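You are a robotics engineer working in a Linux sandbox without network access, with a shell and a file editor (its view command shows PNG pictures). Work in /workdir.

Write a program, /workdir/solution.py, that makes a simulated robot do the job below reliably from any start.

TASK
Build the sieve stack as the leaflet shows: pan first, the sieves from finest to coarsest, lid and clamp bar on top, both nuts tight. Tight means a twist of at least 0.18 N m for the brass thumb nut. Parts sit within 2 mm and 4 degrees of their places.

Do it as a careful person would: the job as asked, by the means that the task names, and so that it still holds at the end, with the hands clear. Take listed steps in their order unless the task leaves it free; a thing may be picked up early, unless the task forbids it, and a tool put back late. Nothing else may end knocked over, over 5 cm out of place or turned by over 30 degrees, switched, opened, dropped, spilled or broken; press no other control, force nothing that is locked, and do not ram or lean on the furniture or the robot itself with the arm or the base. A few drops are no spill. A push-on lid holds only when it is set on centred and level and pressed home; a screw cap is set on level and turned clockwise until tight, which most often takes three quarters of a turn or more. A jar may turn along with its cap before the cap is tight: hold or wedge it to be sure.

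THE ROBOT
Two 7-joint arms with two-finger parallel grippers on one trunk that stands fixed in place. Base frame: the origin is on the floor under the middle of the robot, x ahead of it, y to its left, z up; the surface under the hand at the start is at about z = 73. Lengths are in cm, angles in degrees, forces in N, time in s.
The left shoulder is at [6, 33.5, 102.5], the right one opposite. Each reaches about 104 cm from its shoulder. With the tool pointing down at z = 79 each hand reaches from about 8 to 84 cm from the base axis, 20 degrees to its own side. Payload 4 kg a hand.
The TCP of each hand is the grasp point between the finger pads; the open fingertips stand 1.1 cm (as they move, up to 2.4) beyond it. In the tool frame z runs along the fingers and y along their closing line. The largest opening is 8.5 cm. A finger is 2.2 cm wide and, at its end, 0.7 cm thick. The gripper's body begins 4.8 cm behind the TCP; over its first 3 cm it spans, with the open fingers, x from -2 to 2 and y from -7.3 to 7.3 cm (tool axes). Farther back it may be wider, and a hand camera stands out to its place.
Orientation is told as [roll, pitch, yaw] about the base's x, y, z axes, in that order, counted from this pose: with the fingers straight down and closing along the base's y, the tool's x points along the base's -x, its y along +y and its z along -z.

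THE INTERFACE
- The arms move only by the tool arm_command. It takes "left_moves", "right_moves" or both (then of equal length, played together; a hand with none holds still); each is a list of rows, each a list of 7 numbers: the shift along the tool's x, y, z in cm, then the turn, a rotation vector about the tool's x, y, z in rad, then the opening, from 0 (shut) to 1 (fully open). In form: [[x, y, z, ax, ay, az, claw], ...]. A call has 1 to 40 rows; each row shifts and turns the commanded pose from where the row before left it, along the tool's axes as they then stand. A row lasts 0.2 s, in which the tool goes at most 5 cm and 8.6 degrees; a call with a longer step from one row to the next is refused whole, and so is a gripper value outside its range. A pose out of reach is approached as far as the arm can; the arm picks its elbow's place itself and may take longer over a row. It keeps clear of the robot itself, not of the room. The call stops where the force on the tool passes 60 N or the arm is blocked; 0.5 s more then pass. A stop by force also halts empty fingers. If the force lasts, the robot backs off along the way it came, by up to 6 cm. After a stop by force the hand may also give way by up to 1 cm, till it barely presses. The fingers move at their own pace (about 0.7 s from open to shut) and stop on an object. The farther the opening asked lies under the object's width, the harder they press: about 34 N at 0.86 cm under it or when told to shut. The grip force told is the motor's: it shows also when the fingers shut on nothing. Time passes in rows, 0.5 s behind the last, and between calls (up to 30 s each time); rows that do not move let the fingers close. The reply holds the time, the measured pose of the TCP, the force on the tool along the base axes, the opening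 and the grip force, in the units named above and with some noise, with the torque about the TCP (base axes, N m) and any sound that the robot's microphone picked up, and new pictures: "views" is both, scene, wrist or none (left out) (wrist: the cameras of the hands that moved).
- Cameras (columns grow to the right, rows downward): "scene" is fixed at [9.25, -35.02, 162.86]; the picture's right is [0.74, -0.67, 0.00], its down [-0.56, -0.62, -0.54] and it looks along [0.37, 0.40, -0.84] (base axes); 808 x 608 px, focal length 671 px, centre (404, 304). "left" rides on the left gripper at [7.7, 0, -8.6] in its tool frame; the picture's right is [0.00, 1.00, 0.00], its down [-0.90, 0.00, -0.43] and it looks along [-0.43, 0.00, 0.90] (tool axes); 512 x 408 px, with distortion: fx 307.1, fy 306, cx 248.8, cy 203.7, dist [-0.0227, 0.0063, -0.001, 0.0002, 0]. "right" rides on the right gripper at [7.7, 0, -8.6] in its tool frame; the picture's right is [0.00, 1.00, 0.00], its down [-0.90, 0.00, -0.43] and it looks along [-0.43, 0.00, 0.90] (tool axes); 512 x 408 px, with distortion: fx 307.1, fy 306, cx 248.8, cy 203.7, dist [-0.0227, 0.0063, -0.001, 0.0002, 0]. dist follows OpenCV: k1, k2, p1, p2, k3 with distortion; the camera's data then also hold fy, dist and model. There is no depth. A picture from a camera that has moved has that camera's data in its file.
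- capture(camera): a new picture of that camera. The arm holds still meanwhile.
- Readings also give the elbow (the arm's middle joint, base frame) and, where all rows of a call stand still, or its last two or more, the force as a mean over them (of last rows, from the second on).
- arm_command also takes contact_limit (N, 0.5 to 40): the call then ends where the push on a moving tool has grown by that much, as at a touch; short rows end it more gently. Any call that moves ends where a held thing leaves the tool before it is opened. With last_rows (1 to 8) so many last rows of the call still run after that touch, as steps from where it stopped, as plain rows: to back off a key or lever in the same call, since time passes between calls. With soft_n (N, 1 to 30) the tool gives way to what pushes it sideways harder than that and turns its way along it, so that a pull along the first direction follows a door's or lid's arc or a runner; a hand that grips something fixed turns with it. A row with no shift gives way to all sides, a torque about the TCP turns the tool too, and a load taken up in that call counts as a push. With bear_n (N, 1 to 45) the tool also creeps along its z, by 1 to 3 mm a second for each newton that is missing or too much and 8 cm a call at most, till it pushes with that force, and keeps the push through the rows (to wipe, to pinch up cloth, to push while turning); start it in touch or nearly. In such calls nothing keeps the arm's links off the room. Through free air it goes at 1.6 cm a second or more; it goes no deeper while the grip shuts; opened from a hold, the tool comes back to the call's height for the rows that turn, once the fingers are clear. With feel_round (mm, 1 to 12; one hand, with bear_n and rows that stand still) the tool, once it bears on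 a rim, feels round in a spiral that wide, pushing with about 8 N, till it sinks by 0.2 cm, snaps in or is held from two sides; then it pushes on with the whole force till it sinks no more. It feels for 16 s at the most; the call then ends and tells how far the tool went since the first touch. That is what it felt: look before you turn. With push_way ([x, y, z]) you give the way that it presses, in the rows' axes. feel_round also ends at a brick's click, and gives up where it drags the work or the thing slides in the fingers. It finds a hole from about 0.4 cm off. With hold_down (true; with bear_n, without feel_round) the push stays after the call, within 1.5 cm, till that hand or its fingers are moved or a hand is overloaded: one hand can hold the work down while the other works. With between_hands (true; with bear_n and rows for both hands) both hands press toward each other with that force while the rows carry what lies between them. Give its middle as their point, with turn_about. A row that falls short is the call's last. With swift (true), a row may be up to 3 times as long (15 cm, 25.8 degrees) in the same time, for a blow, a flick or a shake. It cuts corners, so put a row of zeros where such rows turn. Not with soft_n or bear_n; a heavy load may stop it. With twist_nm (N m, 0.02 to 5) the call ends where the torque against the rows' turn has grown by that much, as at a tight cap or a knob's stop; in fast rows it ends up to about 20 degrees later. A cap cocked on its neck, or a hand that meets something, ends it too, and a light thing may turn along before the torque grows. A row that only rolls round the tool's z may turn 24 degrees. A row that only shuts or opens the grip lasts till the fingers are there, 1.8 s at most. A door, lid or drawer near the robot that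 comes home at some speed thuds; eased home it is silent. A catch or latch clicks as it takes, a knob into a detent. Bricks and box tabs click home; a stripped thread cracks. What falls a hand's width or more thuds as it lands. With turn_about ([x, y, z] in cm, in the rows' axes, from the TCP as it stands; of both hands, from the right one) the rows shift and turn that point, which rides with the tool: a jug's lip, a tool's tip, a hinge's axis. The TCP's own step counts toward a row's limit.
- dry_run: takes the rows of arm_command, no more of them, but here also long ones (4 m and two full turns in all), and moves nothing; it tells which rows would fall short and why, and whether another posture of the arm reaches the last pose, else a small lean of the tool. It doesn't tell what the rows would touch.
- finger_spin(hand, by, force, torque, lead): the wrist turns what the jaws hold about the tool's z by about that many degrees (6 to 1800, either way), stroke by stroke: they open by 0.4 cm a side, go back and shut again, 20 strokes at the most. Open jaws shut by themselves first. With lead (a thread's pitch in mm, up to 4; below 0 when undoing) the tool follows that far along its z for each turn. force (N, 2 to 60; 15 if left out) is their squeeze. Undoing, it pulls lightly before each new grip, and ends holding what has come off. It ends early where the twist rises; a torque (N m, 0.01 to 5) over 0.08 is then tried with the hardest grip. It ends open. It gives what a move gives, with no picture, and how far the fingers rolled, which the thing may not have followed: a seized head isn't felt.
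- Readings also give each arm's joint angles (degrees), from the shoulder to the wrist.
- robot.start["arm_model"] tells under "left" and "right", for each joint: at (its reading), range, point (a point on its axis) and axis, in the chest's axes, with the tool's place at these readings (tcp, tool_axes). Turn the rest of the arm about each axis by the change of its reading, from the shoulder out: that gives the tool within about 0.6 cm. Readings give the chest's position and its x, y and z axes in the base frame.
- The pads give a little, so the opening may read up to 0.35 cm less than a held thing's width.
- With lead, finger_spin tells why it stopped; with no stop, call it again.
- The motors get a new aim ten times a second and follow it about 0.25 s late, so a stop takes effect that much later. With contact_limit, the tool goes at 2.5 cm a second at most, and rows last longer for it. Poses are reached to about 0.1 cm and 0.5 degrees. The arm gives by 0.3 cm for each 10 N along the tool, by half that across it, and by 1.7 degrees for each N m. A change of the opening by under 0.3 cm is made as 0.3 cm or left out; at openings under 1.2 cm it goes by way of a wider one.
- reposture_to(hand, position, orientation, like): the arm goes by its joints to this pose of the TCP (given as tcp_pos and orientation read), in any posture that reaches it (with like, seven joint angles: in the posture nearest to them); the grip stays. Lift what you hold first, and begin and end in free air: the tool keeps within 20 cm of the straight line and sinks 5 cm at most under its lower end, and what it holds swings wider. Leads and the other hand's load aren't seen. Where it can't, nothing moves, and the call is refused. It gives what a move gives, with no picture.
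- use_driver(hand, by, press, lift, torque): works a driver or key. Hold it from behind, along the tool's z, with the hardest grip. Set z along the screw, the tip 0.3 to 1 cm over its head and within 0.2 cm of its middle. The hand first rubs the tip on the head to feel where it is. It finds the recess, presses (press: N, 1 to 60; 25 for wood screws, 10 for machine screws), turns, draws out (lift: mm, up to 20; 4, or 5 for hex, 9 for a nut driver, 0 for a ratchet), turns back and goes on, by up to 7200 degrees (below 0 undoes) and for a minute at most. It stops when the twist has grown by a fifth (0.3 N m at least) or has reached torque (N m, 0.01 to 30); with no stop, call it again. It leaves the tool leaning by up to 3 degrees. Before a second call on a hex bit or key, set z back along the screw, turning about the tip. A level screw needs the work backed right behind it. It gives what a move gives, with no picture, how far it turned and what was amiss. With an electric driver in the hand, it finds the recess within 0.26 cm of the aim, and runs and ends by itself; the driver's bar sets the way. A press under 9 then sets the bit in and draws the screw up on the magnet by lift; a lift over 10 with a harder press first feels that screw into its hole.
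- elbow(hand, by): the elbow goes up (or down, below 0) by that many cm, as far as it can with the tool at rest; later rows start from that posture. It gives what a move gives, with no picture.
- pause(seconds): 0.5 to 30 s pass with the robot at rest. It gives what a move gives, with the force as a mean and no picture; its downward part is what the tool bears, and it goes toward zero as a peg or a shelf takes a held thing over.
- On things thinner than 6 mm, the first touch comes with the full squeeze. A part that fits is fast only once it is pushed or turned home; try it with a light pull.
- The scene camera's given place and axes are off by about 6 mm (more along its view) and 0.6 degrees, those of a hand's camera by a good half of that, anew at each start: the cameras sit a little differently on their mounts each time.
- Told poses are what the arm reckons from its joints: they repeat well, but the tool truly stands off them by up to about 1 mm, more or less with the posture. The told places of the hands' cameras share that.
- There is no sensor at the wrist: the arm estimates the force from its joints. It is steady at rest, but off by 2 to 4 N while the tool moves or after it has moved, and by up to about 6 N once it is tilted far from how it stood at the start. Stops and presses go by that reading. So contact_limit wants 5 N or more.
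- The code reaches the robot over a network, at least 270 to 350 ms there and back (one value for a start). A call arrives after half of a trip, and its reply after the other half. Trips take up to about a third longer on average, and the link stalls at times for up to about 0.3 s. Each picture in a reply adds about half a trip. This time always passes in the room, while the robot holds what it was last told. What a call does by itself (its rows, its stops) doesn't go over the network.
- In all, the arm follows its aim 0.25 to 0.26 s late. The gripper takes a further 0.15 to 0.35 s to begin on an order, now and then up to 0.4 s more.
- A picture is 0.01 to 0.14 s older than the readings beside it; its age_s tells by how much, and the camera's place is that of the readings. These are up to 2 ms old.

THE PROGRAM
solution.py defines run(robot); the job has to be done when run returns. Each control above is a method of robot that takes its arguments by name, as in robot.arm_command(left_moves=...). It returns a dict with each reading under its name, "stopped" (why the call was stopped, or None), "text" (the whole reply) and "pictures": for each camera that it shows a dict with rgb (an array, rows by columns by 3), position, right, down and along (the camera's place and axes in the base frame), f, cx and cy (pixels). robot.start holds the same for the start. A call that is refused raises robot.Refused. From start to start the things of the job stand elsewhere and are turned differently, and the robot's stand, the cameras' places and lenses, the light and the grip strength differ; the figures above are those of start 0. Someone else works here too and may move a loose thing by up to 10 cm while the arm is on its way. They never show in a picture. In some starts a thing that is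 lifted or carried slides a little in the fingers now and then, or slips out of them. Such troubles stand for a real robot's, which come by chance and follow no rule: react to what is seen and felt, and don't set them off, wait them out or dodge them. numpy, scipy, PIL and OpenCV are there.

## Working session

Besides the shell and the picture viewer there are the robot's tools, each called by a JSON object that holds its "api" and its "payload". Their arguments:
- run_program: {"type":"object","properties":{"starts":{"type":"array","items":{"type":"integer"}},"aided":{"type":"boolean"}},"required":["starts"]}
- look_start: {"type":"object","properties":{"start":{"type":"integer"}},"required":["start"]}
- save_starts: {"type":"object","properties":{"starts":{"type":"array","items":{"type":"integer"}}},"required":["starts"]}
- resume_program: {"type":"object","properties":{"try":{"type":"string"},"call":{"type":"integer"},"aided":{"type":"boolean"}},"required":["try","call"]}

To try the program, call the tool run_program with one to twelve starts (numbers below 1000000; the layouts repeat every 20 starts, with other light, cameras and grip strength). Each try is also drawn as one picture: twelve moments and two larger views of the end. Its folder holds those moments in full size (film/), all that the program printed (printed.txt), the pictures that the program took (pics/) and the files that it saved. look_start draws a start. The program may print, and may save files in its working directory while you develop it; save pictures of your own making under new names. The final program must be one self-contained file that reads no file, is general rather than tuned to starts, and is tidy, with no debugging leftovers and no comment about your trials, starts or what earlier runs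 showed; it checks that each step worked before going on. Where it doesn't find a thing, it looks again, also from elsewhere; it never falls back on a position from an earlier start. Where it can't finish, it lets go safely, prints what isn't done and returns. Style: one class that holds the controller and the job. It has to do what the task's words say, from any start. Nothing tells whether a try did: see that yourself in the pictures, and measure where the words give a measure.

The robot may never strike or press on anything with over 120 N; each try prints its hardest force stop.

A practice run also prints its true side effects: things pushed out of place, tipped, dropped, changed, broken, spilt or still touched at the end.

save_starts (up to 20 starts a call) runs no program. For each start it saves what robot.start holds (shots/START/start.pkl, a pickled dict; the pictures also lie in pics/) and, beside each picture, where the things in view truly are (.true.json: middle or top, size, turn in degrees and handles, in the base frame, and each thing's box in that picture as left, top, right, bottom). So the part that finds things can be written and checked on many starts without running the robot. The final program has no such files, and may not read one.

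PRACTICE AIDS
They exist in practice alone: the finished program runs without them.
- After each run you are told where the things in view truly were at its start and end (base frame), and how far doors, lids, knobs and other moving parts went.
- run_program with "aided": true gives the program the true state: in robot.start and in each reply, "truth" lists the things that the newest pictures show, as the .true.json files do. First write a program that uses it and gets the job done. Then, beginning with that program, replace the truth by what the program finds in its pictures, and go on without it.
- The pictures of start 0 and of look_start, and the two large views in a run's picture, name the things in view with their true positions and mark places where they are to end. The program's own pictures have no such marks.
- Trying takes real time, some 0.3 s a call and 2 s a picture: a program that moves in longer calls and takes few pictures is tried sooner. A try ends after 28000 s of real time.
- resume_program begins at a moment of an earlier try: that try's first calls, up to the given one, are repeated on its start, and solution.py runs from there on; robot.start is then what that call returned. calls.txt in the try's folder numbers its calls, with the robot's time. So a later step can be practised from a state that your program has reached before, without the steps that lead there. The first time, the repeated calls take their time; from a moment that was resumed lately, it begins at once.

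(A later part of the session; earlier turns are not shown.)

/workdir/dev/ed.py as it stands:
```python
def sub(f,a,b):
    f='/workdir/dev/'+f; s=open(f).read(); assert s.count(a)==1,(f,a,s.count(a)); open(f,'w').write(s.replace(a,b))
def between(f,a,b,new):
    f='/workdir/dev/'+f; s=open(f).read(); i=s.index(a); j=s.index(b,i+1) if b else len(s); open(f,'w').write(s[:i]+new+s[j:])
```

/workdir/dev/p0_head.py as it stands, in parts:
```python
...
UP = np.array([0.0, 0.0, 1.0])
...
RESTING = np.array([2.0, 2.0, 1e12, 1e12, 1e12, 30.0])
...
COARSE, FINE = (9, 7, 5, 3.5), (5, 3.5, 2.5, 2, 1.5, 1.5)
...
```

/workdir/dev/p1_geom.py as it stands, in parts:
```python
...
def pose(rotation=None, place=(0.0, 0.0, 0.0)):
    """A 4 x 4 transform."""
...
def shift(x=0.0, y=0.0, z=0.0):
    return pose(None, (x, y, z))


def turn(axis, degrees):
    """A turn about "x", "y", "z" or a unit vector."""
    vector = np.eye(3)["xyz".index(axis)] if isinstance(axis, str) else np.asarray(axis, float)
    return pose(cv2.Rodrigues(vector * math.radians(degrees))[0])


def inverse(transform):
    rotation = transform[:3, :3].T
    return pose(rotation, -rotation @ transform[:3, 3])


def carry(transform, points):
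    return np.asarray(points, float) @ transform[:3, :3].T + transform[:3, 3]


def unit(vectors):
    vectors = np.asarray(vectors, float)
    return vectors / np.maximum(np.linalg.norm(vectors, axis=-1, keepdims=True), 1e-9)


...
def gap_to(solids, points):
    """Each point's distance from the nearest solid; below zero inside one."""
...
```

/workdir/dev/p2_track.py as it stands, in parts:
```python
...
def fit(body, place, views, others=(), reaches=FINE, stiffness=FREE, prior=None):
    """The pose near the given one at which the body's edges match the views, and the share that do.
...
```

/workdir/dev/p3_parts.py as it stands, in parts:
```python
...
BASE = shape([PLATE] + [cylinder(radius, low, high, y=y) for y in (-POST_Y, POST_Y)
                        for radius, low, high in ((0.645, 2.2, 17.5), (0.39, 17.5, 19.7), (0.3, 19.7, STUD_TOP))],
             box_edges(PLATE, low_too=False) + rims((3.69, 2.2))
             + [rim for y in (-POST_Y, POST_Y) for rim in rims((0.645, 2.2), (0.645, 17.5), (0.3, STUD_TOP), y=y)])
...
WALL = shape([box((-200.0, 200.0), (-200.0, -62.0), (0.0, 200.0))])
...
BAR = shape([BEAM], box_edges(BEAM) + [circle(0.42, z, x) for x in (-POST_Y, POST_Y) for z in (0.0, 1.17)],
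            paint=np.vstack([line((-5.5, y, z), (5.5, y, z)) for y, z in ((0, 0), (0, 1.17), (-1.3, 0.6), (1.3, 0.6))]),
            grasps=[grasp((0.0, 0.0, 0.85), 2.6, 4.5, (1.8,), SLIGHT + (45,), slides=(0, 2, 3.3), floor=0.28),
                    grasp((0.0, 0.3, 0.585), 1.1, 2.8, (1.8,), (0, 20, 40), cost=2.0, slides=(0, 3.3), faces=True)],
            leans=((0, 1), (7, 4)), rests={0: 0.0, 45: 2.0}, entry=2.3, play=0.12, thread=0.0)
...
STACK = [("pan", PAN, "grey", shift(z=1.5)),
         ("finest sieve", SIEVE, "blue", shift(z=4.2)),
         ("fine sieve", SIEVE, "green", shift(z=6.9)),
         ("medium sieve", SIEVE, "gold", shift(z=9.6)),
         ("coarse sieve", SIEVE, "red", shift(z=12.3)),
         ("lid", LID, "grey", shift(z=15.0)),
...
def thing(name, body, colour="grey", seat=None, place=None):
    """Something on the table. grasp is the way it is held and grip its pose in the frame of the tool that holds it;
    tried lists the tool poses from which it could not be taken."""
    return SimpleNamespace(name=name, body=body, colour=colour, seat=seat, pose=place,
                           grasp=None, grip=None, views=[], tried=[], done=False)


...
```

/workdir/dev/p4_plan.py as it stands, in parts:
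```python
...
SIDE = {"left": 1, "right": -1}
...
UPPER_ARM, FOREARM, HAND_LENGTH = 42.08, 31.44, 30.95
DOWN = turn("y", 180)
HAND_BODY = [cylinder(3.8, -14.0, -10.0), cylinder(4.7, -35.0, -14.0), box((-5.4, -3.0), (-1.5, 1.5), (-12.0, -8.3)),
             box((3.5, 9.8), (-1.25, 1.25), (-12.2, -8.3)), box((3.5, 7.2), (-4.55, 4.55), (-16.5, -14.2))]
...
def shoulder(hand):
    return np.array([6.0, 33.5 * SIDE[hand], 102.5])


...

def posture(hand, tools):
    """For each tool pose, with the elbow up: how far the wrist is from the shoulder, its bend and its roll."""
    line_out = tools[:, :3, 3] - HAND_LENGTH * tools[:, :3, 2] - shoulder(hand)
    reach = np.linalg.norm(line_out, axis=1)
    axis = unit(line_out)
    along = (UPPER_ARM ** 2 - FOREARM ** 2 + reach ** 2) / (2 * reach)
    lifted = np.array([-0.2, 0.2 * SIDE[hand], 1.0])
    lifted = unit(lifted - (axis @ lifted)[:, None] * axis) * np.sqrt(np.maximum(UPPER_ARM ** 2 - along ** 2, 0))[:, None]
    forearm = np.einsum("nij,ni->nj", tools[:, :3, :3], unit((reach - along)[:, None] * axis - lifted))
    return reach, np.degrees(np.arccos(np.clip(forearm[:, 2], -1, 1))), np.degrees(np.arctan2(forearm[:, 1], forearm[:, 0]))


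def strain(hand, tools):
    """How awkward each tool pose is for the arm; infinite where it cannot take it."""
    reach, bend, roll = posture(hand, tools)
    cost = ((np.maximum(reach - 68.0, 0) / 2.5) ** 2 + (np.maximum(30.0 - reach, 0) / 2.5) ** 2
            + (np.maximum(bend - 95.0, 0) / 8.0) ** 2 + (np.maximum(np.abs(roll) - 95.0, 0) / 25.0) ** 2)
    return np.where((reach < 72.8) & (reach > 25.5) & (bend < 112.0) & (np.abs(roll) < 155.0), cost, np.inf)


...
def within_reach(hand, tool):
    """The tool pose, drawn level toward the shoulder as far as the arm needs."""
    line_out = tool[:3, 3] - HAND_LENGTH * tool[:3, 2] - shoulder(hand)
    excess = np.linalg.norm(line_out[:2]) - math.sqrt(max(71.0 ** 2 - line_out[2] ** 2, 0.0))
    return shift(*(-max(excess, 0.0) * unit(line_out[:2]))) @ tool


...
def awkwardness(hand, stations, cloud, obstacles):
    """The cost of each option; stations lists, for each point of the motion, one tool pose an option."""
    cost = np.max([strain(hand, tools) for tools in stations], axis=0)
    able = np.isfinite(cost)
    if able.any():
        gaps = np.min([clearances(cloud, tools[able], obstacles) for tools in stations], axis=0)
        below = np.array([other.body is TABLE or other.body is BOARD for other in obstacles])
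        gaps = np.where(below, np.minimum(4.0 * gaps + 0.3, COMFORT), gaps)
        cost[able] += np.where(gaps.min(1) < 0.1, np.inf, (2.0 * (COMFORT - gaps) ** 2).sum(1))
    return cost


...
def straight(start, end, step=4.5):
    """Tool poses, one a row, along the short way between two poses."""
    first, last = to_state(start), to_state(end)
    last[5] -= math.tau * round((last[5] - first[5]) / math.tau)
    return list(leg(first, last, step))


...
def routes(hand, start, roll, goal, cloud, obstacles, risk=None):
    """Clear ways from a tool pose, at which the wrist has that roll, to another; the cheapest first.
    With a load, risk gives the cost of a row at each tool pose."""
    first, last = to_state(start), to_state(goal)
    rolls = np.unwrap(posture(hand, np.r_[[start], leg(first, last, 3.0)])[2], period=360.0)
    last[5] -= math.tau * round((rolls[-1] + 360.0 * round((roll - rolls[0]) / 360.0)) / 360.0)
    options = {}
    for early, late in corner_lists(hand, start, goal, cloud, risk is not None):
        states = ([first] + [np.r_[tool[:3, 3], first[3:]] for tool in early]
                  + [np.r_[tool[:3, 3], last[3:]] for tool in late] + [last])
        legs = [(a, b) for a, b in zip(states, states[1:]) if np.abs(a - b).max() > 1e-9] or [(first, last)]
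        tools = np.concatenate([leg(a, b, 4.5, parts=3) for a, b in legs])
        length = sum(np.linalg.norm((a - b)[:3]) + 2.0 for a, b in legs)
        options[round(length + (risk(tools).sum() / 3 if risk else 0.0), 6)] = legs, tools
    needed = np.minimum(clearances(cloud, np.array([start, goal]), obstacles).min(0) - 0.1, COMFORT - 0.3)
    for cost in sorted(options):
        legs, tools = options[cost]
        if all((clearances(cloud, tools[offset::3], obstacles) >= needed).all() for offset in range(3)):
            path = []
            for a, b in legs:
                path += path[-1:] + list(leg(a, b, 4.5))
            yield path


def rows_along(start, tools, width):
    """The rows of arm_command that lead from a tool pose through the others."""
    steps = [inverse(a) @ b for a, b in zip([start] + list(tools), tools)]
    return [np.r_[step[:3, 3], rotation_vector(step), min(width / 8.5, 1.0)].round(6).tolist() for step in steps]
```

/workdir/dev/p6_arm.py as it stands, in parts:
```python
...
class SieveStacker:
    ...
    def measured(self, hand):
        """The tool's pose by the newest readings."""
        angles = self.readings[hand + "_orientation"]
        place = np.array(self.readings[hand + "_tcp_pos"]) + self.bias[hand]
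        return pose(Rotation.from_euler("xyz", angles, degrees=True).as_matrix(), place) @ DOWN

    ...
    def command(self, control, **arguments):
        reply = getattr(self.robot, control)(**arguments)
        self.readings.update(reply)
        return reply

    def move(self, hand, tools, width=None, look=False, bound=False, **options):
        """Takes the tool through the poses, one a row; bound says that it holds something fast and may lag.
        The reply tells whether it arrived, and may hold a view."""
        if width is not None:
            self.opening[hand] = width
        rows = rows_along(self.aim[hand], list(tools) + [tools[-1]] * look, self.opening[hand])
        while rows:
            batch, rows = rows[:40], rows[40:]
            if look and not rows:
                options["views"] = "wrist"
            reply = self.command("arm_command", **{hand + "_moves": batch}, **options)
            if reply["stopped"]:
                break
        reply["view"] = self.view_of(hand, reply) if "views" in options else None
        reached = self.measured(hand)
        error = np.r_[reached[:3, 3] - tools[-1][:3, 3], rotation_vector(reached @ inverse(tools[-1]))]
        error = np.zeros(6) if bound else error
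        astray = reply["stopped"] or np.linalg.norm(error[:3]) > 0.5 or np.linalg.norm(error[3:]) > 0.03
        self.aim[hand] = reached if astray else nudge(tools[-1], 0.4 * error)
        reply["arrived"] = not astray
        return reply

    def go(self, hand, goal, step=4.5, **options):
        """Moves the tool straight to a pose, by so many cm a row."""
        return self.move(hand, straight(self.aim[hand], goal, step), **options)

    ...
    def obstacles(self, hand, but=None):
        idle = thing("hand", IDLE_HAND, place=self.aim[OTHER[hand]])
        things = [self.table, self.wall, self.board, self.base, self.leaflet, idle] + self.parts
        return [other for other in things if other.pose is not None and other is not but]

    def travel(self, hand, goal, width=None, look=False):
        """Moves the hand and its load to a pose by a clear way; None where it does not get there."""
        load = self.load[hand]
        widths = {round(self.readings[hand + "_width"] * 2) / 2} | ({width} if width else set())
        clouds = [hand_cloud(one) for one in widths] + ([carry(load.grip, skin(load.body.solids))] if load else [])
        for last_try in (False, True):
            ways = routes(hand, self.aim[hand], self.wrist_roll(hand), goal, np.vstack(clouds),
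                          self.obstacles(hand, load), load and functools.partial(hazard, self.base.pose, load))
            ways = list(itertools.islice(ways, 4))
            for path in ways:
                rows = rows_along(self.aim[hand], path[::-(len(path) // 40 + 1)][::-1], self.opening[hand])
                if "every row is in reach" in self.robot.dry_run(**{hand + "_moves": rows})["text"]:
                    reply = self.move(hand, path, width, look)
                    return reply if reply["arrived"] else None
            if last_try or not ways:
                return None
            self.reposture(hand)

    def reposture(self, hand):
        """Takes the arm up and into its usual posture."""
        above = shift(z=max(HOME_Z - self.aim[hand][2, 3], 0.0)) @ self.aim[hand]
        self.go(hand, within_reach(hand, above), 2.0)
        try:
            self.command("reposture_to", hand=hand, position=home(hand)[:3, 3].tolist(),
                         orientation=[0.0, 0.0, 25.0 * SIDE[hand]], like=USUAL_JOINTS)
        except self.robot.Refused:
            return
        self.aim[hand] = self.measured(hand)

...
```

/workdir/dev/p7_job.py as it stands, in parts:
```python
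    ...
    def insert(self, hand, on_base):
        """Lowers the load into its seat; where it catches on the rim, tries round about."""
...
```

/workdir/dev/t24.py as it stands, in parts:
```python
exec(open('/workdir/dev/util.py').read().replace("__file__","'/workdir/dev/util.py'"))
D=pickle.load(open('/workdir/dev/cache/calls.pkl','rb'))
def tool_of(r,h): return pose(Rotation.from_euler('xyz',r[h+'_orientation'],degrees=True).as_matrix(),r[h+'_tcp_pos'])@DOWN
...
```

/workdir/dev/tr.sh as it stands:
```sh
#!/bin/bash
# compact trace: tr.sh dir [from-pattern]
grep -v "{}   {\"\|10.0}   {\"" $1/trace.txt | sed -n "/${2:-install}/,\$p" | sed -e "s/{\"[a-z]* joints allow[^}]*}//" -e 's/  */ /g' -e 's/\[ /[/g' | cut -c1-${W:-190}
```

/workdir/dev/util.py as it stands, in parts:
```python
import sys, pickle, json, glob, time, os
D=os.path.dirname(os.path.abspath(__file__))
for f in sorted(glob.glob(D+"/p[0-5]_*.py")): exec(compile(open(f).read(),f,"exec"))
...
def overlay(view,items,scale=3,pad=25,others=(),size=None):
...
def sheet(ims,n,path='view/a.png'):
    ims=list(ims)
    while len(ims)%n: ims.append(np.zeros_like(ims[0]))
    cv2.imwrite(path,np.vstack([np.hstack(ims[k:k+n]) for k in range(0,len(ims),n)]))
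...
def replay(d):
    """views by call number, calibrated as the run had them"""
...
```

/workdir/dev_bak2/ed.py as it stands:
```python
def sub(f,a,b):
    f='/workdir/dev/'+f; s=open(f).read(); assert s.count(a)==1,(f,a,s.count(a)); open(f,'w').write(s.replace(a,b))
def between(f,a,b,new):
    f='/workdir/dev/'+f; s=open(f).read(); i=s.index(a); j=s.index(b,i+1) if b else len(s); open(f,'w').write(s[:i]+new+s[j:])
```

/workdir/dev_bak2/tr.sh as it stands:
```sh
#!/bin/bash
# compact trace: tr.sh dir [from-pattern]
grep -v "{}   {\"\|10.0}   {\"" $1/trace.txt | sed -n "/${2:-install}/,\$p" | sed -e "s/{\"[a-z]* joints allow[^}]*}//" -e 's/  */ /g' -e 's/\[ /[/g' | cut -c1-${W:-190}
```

```bash
cd /workdir && cp -r dev dev_bak3 && rm -rf dev_bak3/cache && python3 - <<'EOF'
import sys; sys.path.insert(0,'dev')
from ed import *
between('p4_plan.py','def posture(','def strain(','''def arm_joints(hand, tools, swing):
    """The wrist and the elbow for each tool pose, with the elbow swung outward from the top by so many degrees."""
    wrist = tools[:, :3, 3] - HAND_LENGTH * tools[:, :3, 2]
    axis, reach = unit(wrist - shoulder(hand)), np.linalg.norm(wrist - shoulder(hand), axis=1, keepdims=True)
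    along = (UPPER_ARM ** 2 - FOREARM ** 2 + reach ** 2) / (2 * reach)
    top = unit(UP - axis[:, 2:] * axis) * np.sqrt(np.maximum(UPPER_ARM ** 2 - along ** 2, 0.0))
    angle = np.radians(swing).reshape(-1, 1)
    return wrist, shoulder(hand) + along * axis + np.cos(angle) * top + np.sin(angle) * SIDE[hand] * np.cross(top, axis)


def elbow_room(hand, tools, swing, obstacles):
    """How far the elbow, swung out so, is from the wall at each tool pose."""
    elbows = arm_joints(hand, tools, swing)[1]
    gaps = [gap_to(WALL.solids, carry(inverse(other.pose), elbows)) for other in obstacles if other.body is WALL]
    return gaps[0] if gaps else np.full(len(tools), np.inf)


def posture(hand, tools):
    """For each tool pose, with the elbow up: how far the wrist is from the shoulder, its bend and its roll."""
    wrist, elbow = arm_joints(hand, tools, USUAL_SWING)
    x, y, z = np.einsum("nij,ni->jn", tools[:, :3, :3], unit(wrist - elbow))
    bend, roll = np.arccos(np.clip(z, -1.0, 1.0)), np.arctan2(y, x)
    return np.linalg.norm(wrist - shoulder(hand), axis=1), np.degrees(bend), np.degrees(roll)


''')
sub('p4_plan.py','DOWN = turn("y", 180)\n','USUAL_SWING, SWING_A_ROW, ELBOW_ROOM = 10.0, 12.0, 4.0\nDOWN = turn("y", 180)\n')
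sub('p4_plan.py','''    cost = np.max([strain(hand, tools) for tools in stations], axis=0)
    able = np.isfinite(cost)
''','''    room = np.min([elbow_room(hand, tools, USUAL_SWING, obstacles) for tools in stations], axis=0) - ELBOW_ROOM
    cost = np.max([strain(hand, tools) for tools in stations], axis=0)
    cost += np.where(room > 0.0, (np.maximum(10.0 - room, 0.0) / 4.0) ** 2, np.inf)
    able = np.isfinite(cost)
''')
sub('p4_plan.py','''    for cost in sorted(options):
        legs, tools = options[cost]
        if all(''','''    room = min(elbow_room(hand, start[None], USUAL_SWING, obstacles)[0] - 0.5, ELBOW_ROOM)
    for cost in sorted(options):
        legs, tools = options[cost]
        if elbow_room(hand, tools, USUAL_SWING, obstacles).min() < room:
            continue
        if all(''')
sub('p6_arm.py','''                    reply = self.move(hand, path, width, look)
                    return reply if reply["arrived"] else None
            if last_try or not ways:
                return None
            self.reposture(hand)
''','''                    return self.follow(hand, path, width, look)
            if last_try or not ways:
                return None
            self.reposture(hand)

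    def safe_rows(self, hand, path):
        """For how many rows of the path the elbow, which swings by itself, cannot come near the wall."""
        swings = np.arange(-180.0, 180.0, 2.0)
        elbows = arm_joints(hand, self.aim[hand][None], swings)[1]
        swing = swings[np.linalg.norm(elbows - self.readings[hand + "_elbow"], axis=1).argmin()]
        swings = np.clip(swing + SWING_A_ROW * np.arange(1, len(path) + 1), 0.0, 80.0)
        return np.argmin(np.r_[elbow_room(hand, np.array(path), swings, self.obstacles(hand)) > ELBOW_ROOM, False])

    def follow(self, hand, path, width=None, look=False):
        """Moves along the path, near the wall in short stretches with the elbow lifted; None where it is stopped."""
        while path:
            if self.safe_rows(hand, path) < min(len(path), 2):
                self.command("elbow", hand=hand, by=30.0)
            count = max(self.safe_rows(hand, path), 1)
            reply = self.move(hand, path[:count], width, look and count == len(path))
            if not reply["arrived"]:
                return None
            path = path[count:]
        return reply
''')
sub('p6_arm.py','''        self.go(hand, within_reach(hand, above), 2.0)
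''','''        self.follow(hand, straight(self.aim[hand], within_reach(hand, above), 2.0))
''')
EOF
cat > dev/t26.py <<'EOF'
# what would the guard have done on logged right-arm travels?
exec(open('/workdir/dev/t24.py').read().split("if __name__")[0])
n=0;tot=0;bad=[];diff=[]
for key,(L,b) in D.items():
    prev=L[0][3]; h='right'; obs=[thing('wall',WALL,place=b)]
    for i,(nm,t,k,r) in enumerate(L):
        if h+'_tcp_pos' not in r: continue
        if nm=='arm_command' and h+'_moves' in k and i>10:
            T=T0=tool_of(prev,h); tools=[]
            for row in k[h+'_moves']:
                T=T@pose(Rotation.from_rotvec(row[3:6]).as_matrix(),row[:3]); tools.append(T)
            sw=np.arange(-180,180,2.); e=arm_joints(h,T0[None],sw)[1]; d=np.linalg.norm(e-prev[h+'_elbow'],axis=1); s0=sw[d.argmin()]; diff.append(d.min())
            safe=np.argmin(np.r_[elbow_room(h,np.array(tools),np.clip(s0+12*np.arange(1,len(tools)+1),0,80),obs)>4,False])
            plan=elbow_room(h,np.array(tools),10,obs).min()
            ey=r[h+'_elbow'][1]-b[1,3]+62
            if t and t[0]=='travel': tot+=1; n+=safe<len(tools)
            if ey<4: print(key,i,t,'rows',len(tools),'safe',safe,'s0',s0,'plan room %.1f'%plan,'elbow room %.1f -> %.1f'%(prev[h+'_elbow'][1]-b[1,3]+62,ey),(r['stopped'] or '')[:20])
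        prev=r
print(n,tot,np.percentile(diff,[50,99]))
EOF
python3 dev/t26.py
```

```text
012_start0 234 ('travel', 'right nut') rows 27 safe 13 s0 2.0 plan room 14.1 elbow room 24.4 -> 2.6 
012_start0 235 ('lower', 'right nut') rows 1 safe 0 s0 48.0 plan room 14.0 elbow room 2.6 -> 2.8 
012_start0 236 ('lower', 'right nut') rows 8 safe 0 s0 48.0 plan room 14.0 elbow room 2.8 -> 2.9 stopped in row 7 (ri
012_start0 237 ('set_aside', 'right nut') rows 1 safe 0 s0 48.0 plan room 14.1 elbow room 2.9 -> 2.8 
012_start0 238 ('set_aside', 'right nut') rows 6 safe 0 s0 48.0 plan room 12.0 elbow room 2.8 -> 2.4 
014_start1 309 ('travel', None) rows 12 safe 9 s0 76.0 plan room 24.1 elbow room 24.9 -> 3.8 
014_start13 319 ('travel', None) rows 12 safe 9 s0 74.0 plan room 19.9 elbow room 25.1 -> 1.8 
015_start24 117 ('travel', 'fine sieve') rows 40 safe 2 s0 12.0 plan room 1.0 elbow room 16.3 -> -0.5 stopped in row 23 (r
015_start25 104 ('travel', None) rows 22 safe 19 s0 4.0 plan room 19.9 elbow room 66.0 -> 0.8 
015_start27 64 ('travel', 'pan') rows 21 safe 3 s0 -10.0 plan room 1.7 elbow room 25.2 -> 0.3 stopped in row 11 (r
015_start29 134 ('travel', 'fine sieve') rows 39 safe 4 s0 6.0 plan room 8.1 elbow room 24.6 -> -0.5 stopped in row 34 (r
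015_start29 136 ('travel', 'fine sieve') rows 30 safe 0 s0 42.0 plan room 9.7 elbow room -0.5 -> 0.2 stopped in row 1 (ri
015_start30 233 ('install', 'lid') rows 5 safe 0 s0 -16.0 plan room -7.6 elbow room 5.0 -> 0.3 
015_start30 255 ('travel', None) rows 15 safe 12 s0 44.0 plan room 24.4 elbow room 32.3 -> -0.5 
015_start30 395 ('travel', None) rows 15 safe 0 s0 88.0 plan room 17.9 elbow room -0.3 -> 0.1 stopped in row 7 (ri
015_start30 402 ('pick_up', 'right nut') rows 2 safe 0 s0 78.0 plan room 25.3 elbow room 4.2 -> 3.8 
015_start30 403 ('pick_up', 'right nut') rows 7 safe 0 s0 76.0 plan room 25.2 elbow room 3.8 -> 3.8 
015_start30 404 ('pick_up', 'right nut') rows 1 safe 0 s0 76.0 plan room 25.3 elbow room 3.8 -> 3.8 
015_start30 438 ('travel', None) rows 21 safe 16 s0 24.0 plan room 24.4 elbow room 30.9 -> 1.0 
015_start31 97 ('install', 'fine sieve') rows 6 safe 0 s0 -8.0 plan room -3.8 elbow room 5.3 -> 1.5 
015_start31 111 ('travel', None) rows 20 safe 5 s0 -2.0 plan room -1.8 elbow room 39.3 -> 0.2 stopped in row 14 (r
015_start31 124 ('travel', None) rows 25 safe 2 s0 24.0 plan room -2.8 elbow room 15.8 -> -0.4 stopped in row 13 (r
015_start31 137 ('travel', None) rows 40 safe 2 s0 20.0 plan room -1.8 elbow room 17.4 -> 0.1 stopped in row 31 (r
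015_start31 151 ('travel', None) rows 18 safe 1 s0 8.0 plan room -2.7 elbow room 9.9 -> -0.5 stopped in row 14 (r
015_start31 167 ('travel', None) rows 29 safe 4 s0 4.0 plan room -2.2 elbow room 30.7 -> -0.3 stopped in row 15 (r
015_start31 180 ('travel', None) rows 17 safe 4 s0 12.0 plan room 1.1 elbow room 29.8 -> 0.2 stopped in row 17 (r
015_start31 199 ('travel', None) rows 21 safe 5 s0 0.0 plan room 0.6 elbow room 36.5 -> -0.8 stopped in row 10 (r
015_start31 205 ('reposture', None) rows 10 safe 0 s0 76.0 plan room 25.8 elbow room -0.8 -> 2.3 
015_start31 239 ('travel', None) rows 15 safe 4 s0 -2.0 plan room -1.9 elbow room 36.7 -> 0.2 stopped in row 11 (r
015_start31 367 ('travel', 'right nut') rows 40 safe 2 s0 6.0 plan room 0.2 elbow room 17.5 -> 0.4 stopped in row 25 (r
015_start31 369 ('travel', 'right nut') rows 9 safe 0 s0 20.0 plan room 4.0 elbow room 0.4 -> 2.6 
015_start31 370 ('install', 'right nut') rows 1 safe 0 s0 46.0 plan room 16.7 elbow room 2.6 -> 2.6 
015_start31 371 ('install', 'right nut') rows 3 safe 0 s0 46.0 plan room 10.7 elbow room 2.6 -> 0.5 
015_start31 372 ('install', 'right nut') rows 1 safe 0 s0 38.0 plan room 10.6 elbow room 0.5 -> 0.5 
015_start31 373 ('install', 'right nut') rows 1 safe 0 s0 38.0 plan room 10.6 elbow room 0.5 -> 0.5 
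015_start31 374 ('install', 'right nut') rows 6 safe 0 s0 38.0 plan room 1.0 elbow room 0.5 -> 0.6 stopped in row 5 (ri
015_start31 380 ('reposture', None) rows 14 safe 0 s0 28.0 plan room 6.2 elbow room 0.6 -> 0.7 stopped in row 4 (ri
425 1438 [0.287 0.662]
```

```bash
cd /workdir && python3 - <<'EOF'
import sys; sys.path.insert(0,'dev')
from ed import *
between('p6_arm.py','    def safe_rows(','    def reposture(','')
sub('p6_arm.py','''                    return self.follow(hand, path, width, look)
''','''                    reply = self.move(hand, path, width, look)
                    return reply if reply["arrived"] else None
''')
sub('p6_arm.py','''        self.follow(hand, straight(self.aim[hand], within_reach(hand, above), 2.0))
''','''        self.go(hand, within_reach(hand, above), 2.0)
''')
between('p6_arm.py','    def move(','        reply["view"] =','''    def safe_rows(self, hand, tools, rows):
        """For how many of the rows the elbow, which swings by itself as the tool moves, cannot come near the wall."""
        swings = np.arange(-180.0, 180.0, 2.0)
        elbows = arm_joints(hand, self.measured(hand)[None], swings)[1]
        swing = swings[np.linalg.norm(elbows - self.readings[hand + "_elbow"], axis=1).argmin()]
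        shares = [max(np.linalg.norm(row[:3]) / 4.5, np.linalg.norm(row[3:6]) / 0.14) for row in rows]
        swings = np.clip(swing + SWING_A_ROW * np.cumsum(shares), 0.0, 80.0)
        return np.argmin(np.r_[elbow_room(hand, np.array(tools), swings, self.obstacles(hand)) > ELBOW_ROOM, False])

    def move(self, hand, tools, width=None, look=False, bound=False, **options):
        """Takes the tool through the poses, one a row; near the wall in short stretches, lifting the elbow.
        bound says that the tool holds something fast and may lag. The reply tells whether it arrived."""
        if width is not None:
            self.opening[hand] = width
        ahead = list(tools) + [tools[-1]] * look
        rows = rows_along(self.aim[hand], ahead, self.opening[hand])
        while rows:
            if self.safe_rows(hand, ahead, rows) < min(len(rows), 2):
                self.command("elbow", hand=hand, by=30.0)
            count = np.clip(self.safe_rows(hand, ahead, rows), 1, 40)
            batch, rows, ahead = rows[:count], rows[count:], ahead[count:]
            if look and not rows:
                options["views"] = "wrist"
            reply = self.command("arm_command", **{hand + "_moves": batch}, **options)
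            if reply["stopped"]:
                break
''')
EOF
grep -n "def move" -A32 dev/p6_arm.py; W=190 dev/tr.sh runs/015_start20 "install right nut" | head -40;  W=190 dev/tr.sh runs/015_start21 "install clamp bar" | head -50
```

```text
52:    def move(self, hand, tools, width=None, look=False, bound=False, **options):
53-        """Takes the tool through the poses, one a row; near the wall in short stretches, lifting the elbow.
54-        bound says that the tool holds something fast and may lag. The reply tells whether it arrived."""
55-        if width is not None:
56-            self.opening[hand] = width
57-        ahead = list(tools) + [tools[-1]] * look
58-        rows = rows_along(self.aim[hand], ahead, self.opening[hand])
59-        while rows:
60-            if self.safe_rows(hand, ahead, rows) < min(len(rows), 2):
61-                self.command("elbow", hand=hand, by=30.0)
62-            count = np.clip(self.safe_rows(hand, ahead, rows), 1, 40)
63-            batch, rows, ahead = rows[:count], rows[count:], ahead[count:]
64-            if look and not rows:
65-                options["views"] = "wrist"
66-            reply = self.command("arm_command", **{hand + "_moves": batch}, **options)
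67-            if reply["stopped"]:
68-                break
69-        reply["view"] = self.view_of(hand, reply) if "views" in options else None
70-        reached = self.measured(hand)
71-        error = np.r_[reached[:3, 3] - tools[-1][:3, 3], rotation_vector(reached @ inverse(tools[-1]))]
72-        error = np.zeros(6) if bound else error
73-        astray = reply["stopped"] or np.linalg.norm(error[:3]) > 0.5 or np.linalg.norm(error[3:]) > 0.03
74-        self.aim[hand] = reached if astray else nudge(tools[-1], 0.4 * error)
75-        reply["arrived"] = not astray
76-        return reply
77-
78-    def go(self, hand, goal, step=4.5, **options):
79-        """Moves the tool straight to a pose, by so many cm a row."""
80-        return self.move(hand, straight(self.aim[hand], goal, step), **options)
81-
82-    def rise(self, hand, height, **options):
83-        return self.go(hand, shift(z=height) @ self.aim[hand], 1.5, **options)
84-
 267 581 install right nut
 267 581 pick_up right nut
 273 592 track True first 0.33 last 0.73 at [17. -35.39 0.5 ] tilt 90.0 | true [17.1 -35.3 0.5] tilt 91 err [-0.1 -0.09 -0. ]
 273 592 plan right grasp 2 slant 75 lean 15 
 275 596 track True first 0.72 last 0.73 at [17. -35.39 0.49] tilt 90.0 | true [17.1 -35.3 0.5] tilt 91 err [-0.1 -0.09 -0.01]
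 277 601 track True first 0.60 last 0.67 at [17. -35.4 0.49] tilt 90.0 | true [17.1 -35.3 0.5] tilt 91 err [-0.1 -0.1 -0.01]
 279 604 check_grip True w2.96 sc 0.53/0.54 grip [-1.28 0.01 2.17] lean 74.9 at [17. -35.35 4.52] tilt 89.9 | true [17.1 -35.3 4.5] tilt 91 err [-0.1 -0.05 0.02]
 279 604 set_aside right nut right
 281 611 check_grip True w2.96 sc 0.60/0.61 grip [-1.26 0.01 2.14] lean 74.8 at [2.54 -24.55 3.39] tilt 14.8 | true [2.6 -24.5 3.3] tilt 15 err [-0.06 -0.05 0.09]
 283 613 > arm_command {'contact_limit': 7.0} STOP row 7 (right) force on the tool changed by as much as was as F [-0.3, -1.5, 2.6] Tz -0.17 w 2.96 p [51.89, -21.86, 76.58] yaw -59.7 q7 131.
 283 615 check_grip True w2.96 sc 0.66/0.67 grip [-1.25 0.01 2.13] lean 74.9 at [2.52 -24.54 1.41] tilt 14.6 | true [2.6 -24.5 1.4] tilt 15 err [-0.08 -0.04 0.01]
 283 615 lower height 0.06
 286 619 SCENE right nut [(array([-0.07, 6.35, 20.4 ]), 0), (array([2.63, -24.75, 1. ]), 0)]
 286 619 search right nut
 292 631 find right nut True 0.57 at [2.67 -24.75 1. ] tilt 0.0 | true [2.7 -24.7 1. ] tilt 0 err [-0.03 -0.05 0. ]
 292 631 pick_up right nut
 296 642 track True first 0.60 last 0.57 at [2.65 -24.73 1. ] tilt 0.0 | true [2.7 -24.7 1. ] tilt 0 err [-0.05 -0.03 -0. ]
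 296 642 plan right grasp 0 slant 0 lean 0 
 298 646 track True first 0.59 last 0.58 at [2.64 -24.73 1. ] tilt 0.0 | true [2.7 -24.7 1. ] tilt 0 err [-0.06 -0.03 -0. ]
 300 650 track True first 0.59 last 0.59 at [2.64 -24.72 1. ] tilt 0.0 | true [2.7 -24.7 1. ] tilt 0 err [-0.06 -0.02 -0. ]
 303 655 check_grip True w3.04 sc 0.57/0.58 grip [-0.05 0. 2.84] lean 0.6 at [2.71 -24.64 4.98] tilt 0.4 | true [2.8 -24.6 5. ] tilt 0 err [-0.09 -0.04 -0.02]
 305 660 INJECTED DROP right nut from [0. -6.4 21.3]
 307 662 travel FAILED to [48.57 -2.34 98.14]
 307 662 check_grip False w0.00 sc 0.00/0.00 grip [-0.05 0. 2.84] lean 0.6 at [0.04 -6.37 24.71] tilt 0.1 | true [0. -6.4 20.5] tilt 0 err [0.04 0.03 4.21]
 307 662 bring FAILED
 310 666 SCENE right nut [(array([-0.07, 6.35, 20.4 ]), 0), (array([-0.07, -6.45, 20.5 ]), 0)]
 310 666 search right nut
 316 676 follow_base True 0.78/0.78(1) [48.54 4.05] yaw -0.0 true [([48.5, 4.0], -90.0)]
 316 676 find right nut False 0.63 
 324 692 find right nut False 0.65 
 332 709 follow_base True 0.77/0.77(1) [48.53 4.06] yaw 0.0 true [([48.5, 4.0], -90.0)]
 332 709 find right nut False 0.73 
 340 732 find right nut False 0.69 
 348 757 follow_base True 0.77/0.77(1) [48.56 4.04] yaw -0.0 true [([48.5, 4.0], -90.0)]
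 348 757 find right nut False 0.70 
 348 757 find right nut True 0.70 at [-0.03 -6.43 20.5 ] tilt 2.2 | true [0. -6.4 20.5] tilt 0 err [-0.03 -0.03 0. ]
 348 757 withdraw 
 350 788 end wall 821
 257 595 install clamp bar
 257 595 pick_up clamp bar
 257 595 plan right grasp 0 slant 27 lean 27 
 259 601 track True first 0.71 last 0.80 at [14.8 -2.58 0.58] tilt 0.0 | true [14.8 -2.6 0.6] tilt 0 err [0. 0.02 -0.02]
 261 605 track True first 0.71 last 0.77 at [14.81 -2.58 0.59] tilt 0.0 | true [14.8 -2.6 0.6] tilt 0 err [0.01 0.02 -0.01]
 263 610 check_grip True w2.60 sc 0.66/0.66 grip [-2.3 -0. 4.39] lean 26.6 at [14.85 -2.65 4.63] tilt 0.2 | true [14.8 -2.6 4.6] tilt 0 err [0.05 -0.05 0.03]
 265 617 check_grip True w2.60 sc 0.67/0.67 grip [-2.29 -0. 4.37] lean 26.8 at [0.99 -26.09 5.86] tilt 75.4 | true [1. -26. 5.9] tilt 76 err [-0.01 -0.09 -0.04]
 265 617 ODD DROP clamp bar lean 75 z 4.5
 271 626 SCENE clamp bar [(array([0.98, -24.95, 0.6 ]), 0)]
 271 626 search clamp bar
 277 643 find clamp bar True 0.71 at [0.94 -24.84 0.58] tilt 0.0 | true [0.9 -24.9 0.6] tilt 0 err [0.04 0.06 -0.02]
 277 643 pick_up clamp bar
 277 643 plan right grasp 0 slant 0 lean 0 
 279 655 track True first 0.61 last 0.69 at [0.94 -24.84 0.58] tilt 0.0 | true [0.9 -24.9 0.6] tilt 0 err [0.04 0.06 -0.02]
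 281 660 track True first 0.54 last 0.64 at [0.94 -24.85 0.58] tilt 0.0 | true [0.9 -24.9 0.6] tilt 0 err [0.04 0.05 -0.02]
 283 664 check_grip True w2.60 sc 0.59/0.60 grip [3.36 0. 2.67] lean 0.2 at [0.95 -24.86 4.57] tilt 0.1 | true [0.9 -24.8 4.6] tilt 0 err [0.05 -0.06 -0.03]
 285 671 check_grip True w2.60 sc 0.70/0.69 grip [3.34 0. 2.68] lean 0.5 at [0.08 0.05 21.88] tilt 0.4 | true [0.1 0. 21.9] tilt 0 err [-0.02 0.05 -0.02]
 285 671 follow_base True 0.63/0.63(1) [43.42 -1.2 ] yaw -0.1 true [([43.5, -1.0], -90.0)]
 285 671 insert clamp bar right
 287 673 > arm_command {'contact_limit': 7.0} STOP row 7 (right) force on the tool changed by as much as was as F [-1.3, 0.3, 0.6] Tz 0.05 w 2.6 p [43.59, -4.57, 96.54] yaw -89.8 q7 39.7
 287 675 check_grip True w2.60 sc 0.66/0.67 grip [3.39 0. 2.69] lean 0.5 at [0.1 0.06 20.42] tilt 0.4 | true [0.1 -0.3 20.4] tilt 0 err [0. 0.36 0.02]
 287 675 lower height 2.34
 288 677 check_grip True w2.60 sc 0.68/0.68 grip [3.42 0. 2.69] lean 0.7 at [0.07 0.09 21.58] tilt 0.4 | true [0.1 -0.2 21.6] tilt 0 err [-0.03 0.29 -0.02]
 288 677 follow_base True 0.56/0.56(1) [43.42 -1.31] yaw -0.0 true [([43.5, -1.0], -90.0)]
 290 678 > arm_command {'contact_limit': 7.0} STOP row 6 (right) force on the tool changed by as much as was as F [-0.6, 0.5, 2.2] Tz -0.07 w 2.6 p [43.57, -4.8, 96.58] yaw -90.3 q7 40.1
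 290 680 check_grip True w2.60 sc 0.68/0.69 grip [3.43 0. 2.68] lean 0.8 at [0.09 0.02 20.47] tilt 0.1 | true [0.1 -0.5 20.5] tilt 1 err [-0.01 0.52 -0.03]
 290 680 lower height 2.38
 291 682 check_grip True w2.60 sc 0.69/0.69 grip [3.45 0. 2.68] lean 0.8 at [0.16 -0.01 21.6 ] tilt 0.1 | true [0.1 -0.5 21.6] tilt 1 err [0.06 0.49 -0. ]
 291 682 follow_base True 0.55/0.55(1) [43.42 -1.45] yaw -0.1 true [([43.5, -1.0], -90.0)]
 293 683 > arm_command {'contact_limit': 7.0} STOP row 6 (right) force on the tool changed by as much as was as F [-1.0, 1.3, 2.3] Tz 0.08 w 2.6 p [43.36, -4.93, 96.58] yaw -89.8 q7 40.5
 293 685 check_grip True w2.60 sc 0.68/0.68 grip [3.45 0. 2.68] lean 1.0 at [-0.18 0.02 20.46] tilt 0.3 | true [-0.2 -0.6 20.5] tilt 0 err [0.02 0.62 -0.04]
 293 685 lower height 2.38
 294 687 check_grip True w2.60 sc 0.68/0.68 grip [3.46 0. 2.69] lean 1.0 at [-0.2 0.02 21.59] tilt 0.2 | true [-0.2 -0.6 21.6] tilt 1 err [-0. 0.62 -0.01]
 294 687 follow_base True 0.52/0.52(1) [43.45 -1.57] yaw 0.0 true [([43.5, -1.0], -90.0)]
 296 688 > arm_command {'contact_limit': 7.0} STOP row 6 (right) force on the tool changed by as much as was as F [-2.5, 0.5, 1.8] Tz -0.04 w 2.6 p [43.58, -4.96, 96.57] yaw -90.0 q7 40.8
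 296 690 check_grip True w2.60 sc 0.67/0.69 grip [3.46 0. 2.69] lean 1.0 at [0.08 0.14 20.49] tilt 0.2 | true [0.1 -0.6 20.5] tilt 1 err [-0.02 0.74 -0.01]
 296 690 lower height 2.41
 297 692 check_grip True w2.60 sc 0.67/0.69 grip [3.47 0. 2.68] lean 1.0 at [0.05 0.13 21.55] tilt 0.0 | true [0.1 -0.6 21.6] tilt 1 err [-0.05 0.73 -0.05]
 297 692 follow_base True 0.52/0.52(1) [43.41 -1.65] yaw -0.1 true [([43.5, -1.0], -90.0)]
 299 694 > arm_command {'contact_limit': 7.0} STOP row 6 (right) force on the tool changed by as much as was as F [-2.0, 1.3, 2.3] Tz -0.05 w 2.6 p [43.43, -5.32, 96.55] yaw -90.0 q7 41.1
 299 696 check_grip True w2.60 sc 0.66/0.68 grip [3.47 -0. 2.68] lean 1.1 at [-0.05 -0.16 20.5 ] tilt 0.1 | true [-0.1 -1. 20.5] tilt 1 err [0.05 0.84 -0. ]
 299 696 lower height 2.41
 300 697 check_grip True w2.60 sc 0.64/0.66 grip [3.48 -0. 2.68] lean 1.2 at [-0.04 -0.17 21.55] tilt 0.2 | true [-0.1 -1. 21.6] tilt 1 err [0.06 0.83 -0.05]
 300 697 follow_base True 0.50/0.50(1) [43.45 -1.73] yaw 0.1 true [([43.5, -1.0], -90.0)]
 302 699 > arm_command {'contact_limit': 7.0} STOP row 5 (right) force on the tool changed by as much as was as F [-1.7, 0.5, 2.9] Tz 0.03 w 2.6 p [43.45, -5.13, 96.58] yaw -90.0 q7 41.1
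 302 701 check_grip True w2.60 sc 0.67/0.69 grip [3.48 -0. 2.68] lean 1.2 at [-0.07 0.17 20.54] tilt 0.2 | true [-0.1 -0.8 20.5] tilt 1 err [0.03 0.97 0.04]
 302 701 lower height 2.45
 303 702 check_grip True w2.60 sc 0.66/0.68 grip [3.48 -0. 2.68] lean 1.2 at [-0.06 0.11 21.57] tilt 0.2 | true [-0.1 -0.8 21.6] tilt 1 err [0.04 0.91 -0.03]
 303 702 follow_base True 0.45/0.54(31) [43.44 -1.57] yaw 0.0 true [([43.5, -1.0], -90.0)]
 305 704 > arm_command {'contact_limit': 7.0} STOP row 6 (right) force on the tool changed by as much as was as F [-1.9, 0.5, 0.8] Tz 0.12 w 2.6 p [43.6, -5.28, 96.57] yaw -90.0 q7 41.4
```

```bash
cd /workdir && cat > dev/t27.py <<'EOF'
exec(open('/workdir/dev/util.py').read().replace("__file__","'/workdir/dev/util.py'"))
log,V,base=replay('runs/015_start21')
print(base.pose[:3,3])
B=shift(43.5,-1.0,74)
others=[thing(n,b,c,s,B@s) for n,b,c,s in STACK[:6]]
ims=[]
for i in (285,291):
    v=V[i]; t=[x for x in v.truth if x['name']=='clamp bar'][0]
    bar=thing('bar',BAR,place=shift(*t['centre'])@turn('z',90)@shift(z=-.585))
    ims.append(overlay(v,[(BASE,B)],scale=2,pad=None,others=others+[bar]))
    print(fit(BASE,B,[v],others+[bar],FINE,RESTING))
sheet(ims,2)
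EOF
python3 dev/t27.py
```

```text
[43.389 -0.941 74.   ]
(array([[ 1.   , -0.   , -0.   , 43.43 ],
       [ 0.   ,  1.   ,  0.   , -1.184],
       [ 0.   , -0.   ,  1.   , 74.   ],
       [ 0.   ,  0.   ,  0.   ,  1.   ]]), 0.6036505962861172)
(array([[ 1.   ,  0.001,  0.   , 43.43 ],
       [-0.001,  1.   ,  0.   , -0.881],
       [-0.   , -0.   ,  1.   , 74.   ],
       [ 0.   ,  0.   ,  0.   ,  1.   ]]), 0.6527628065089192)
```

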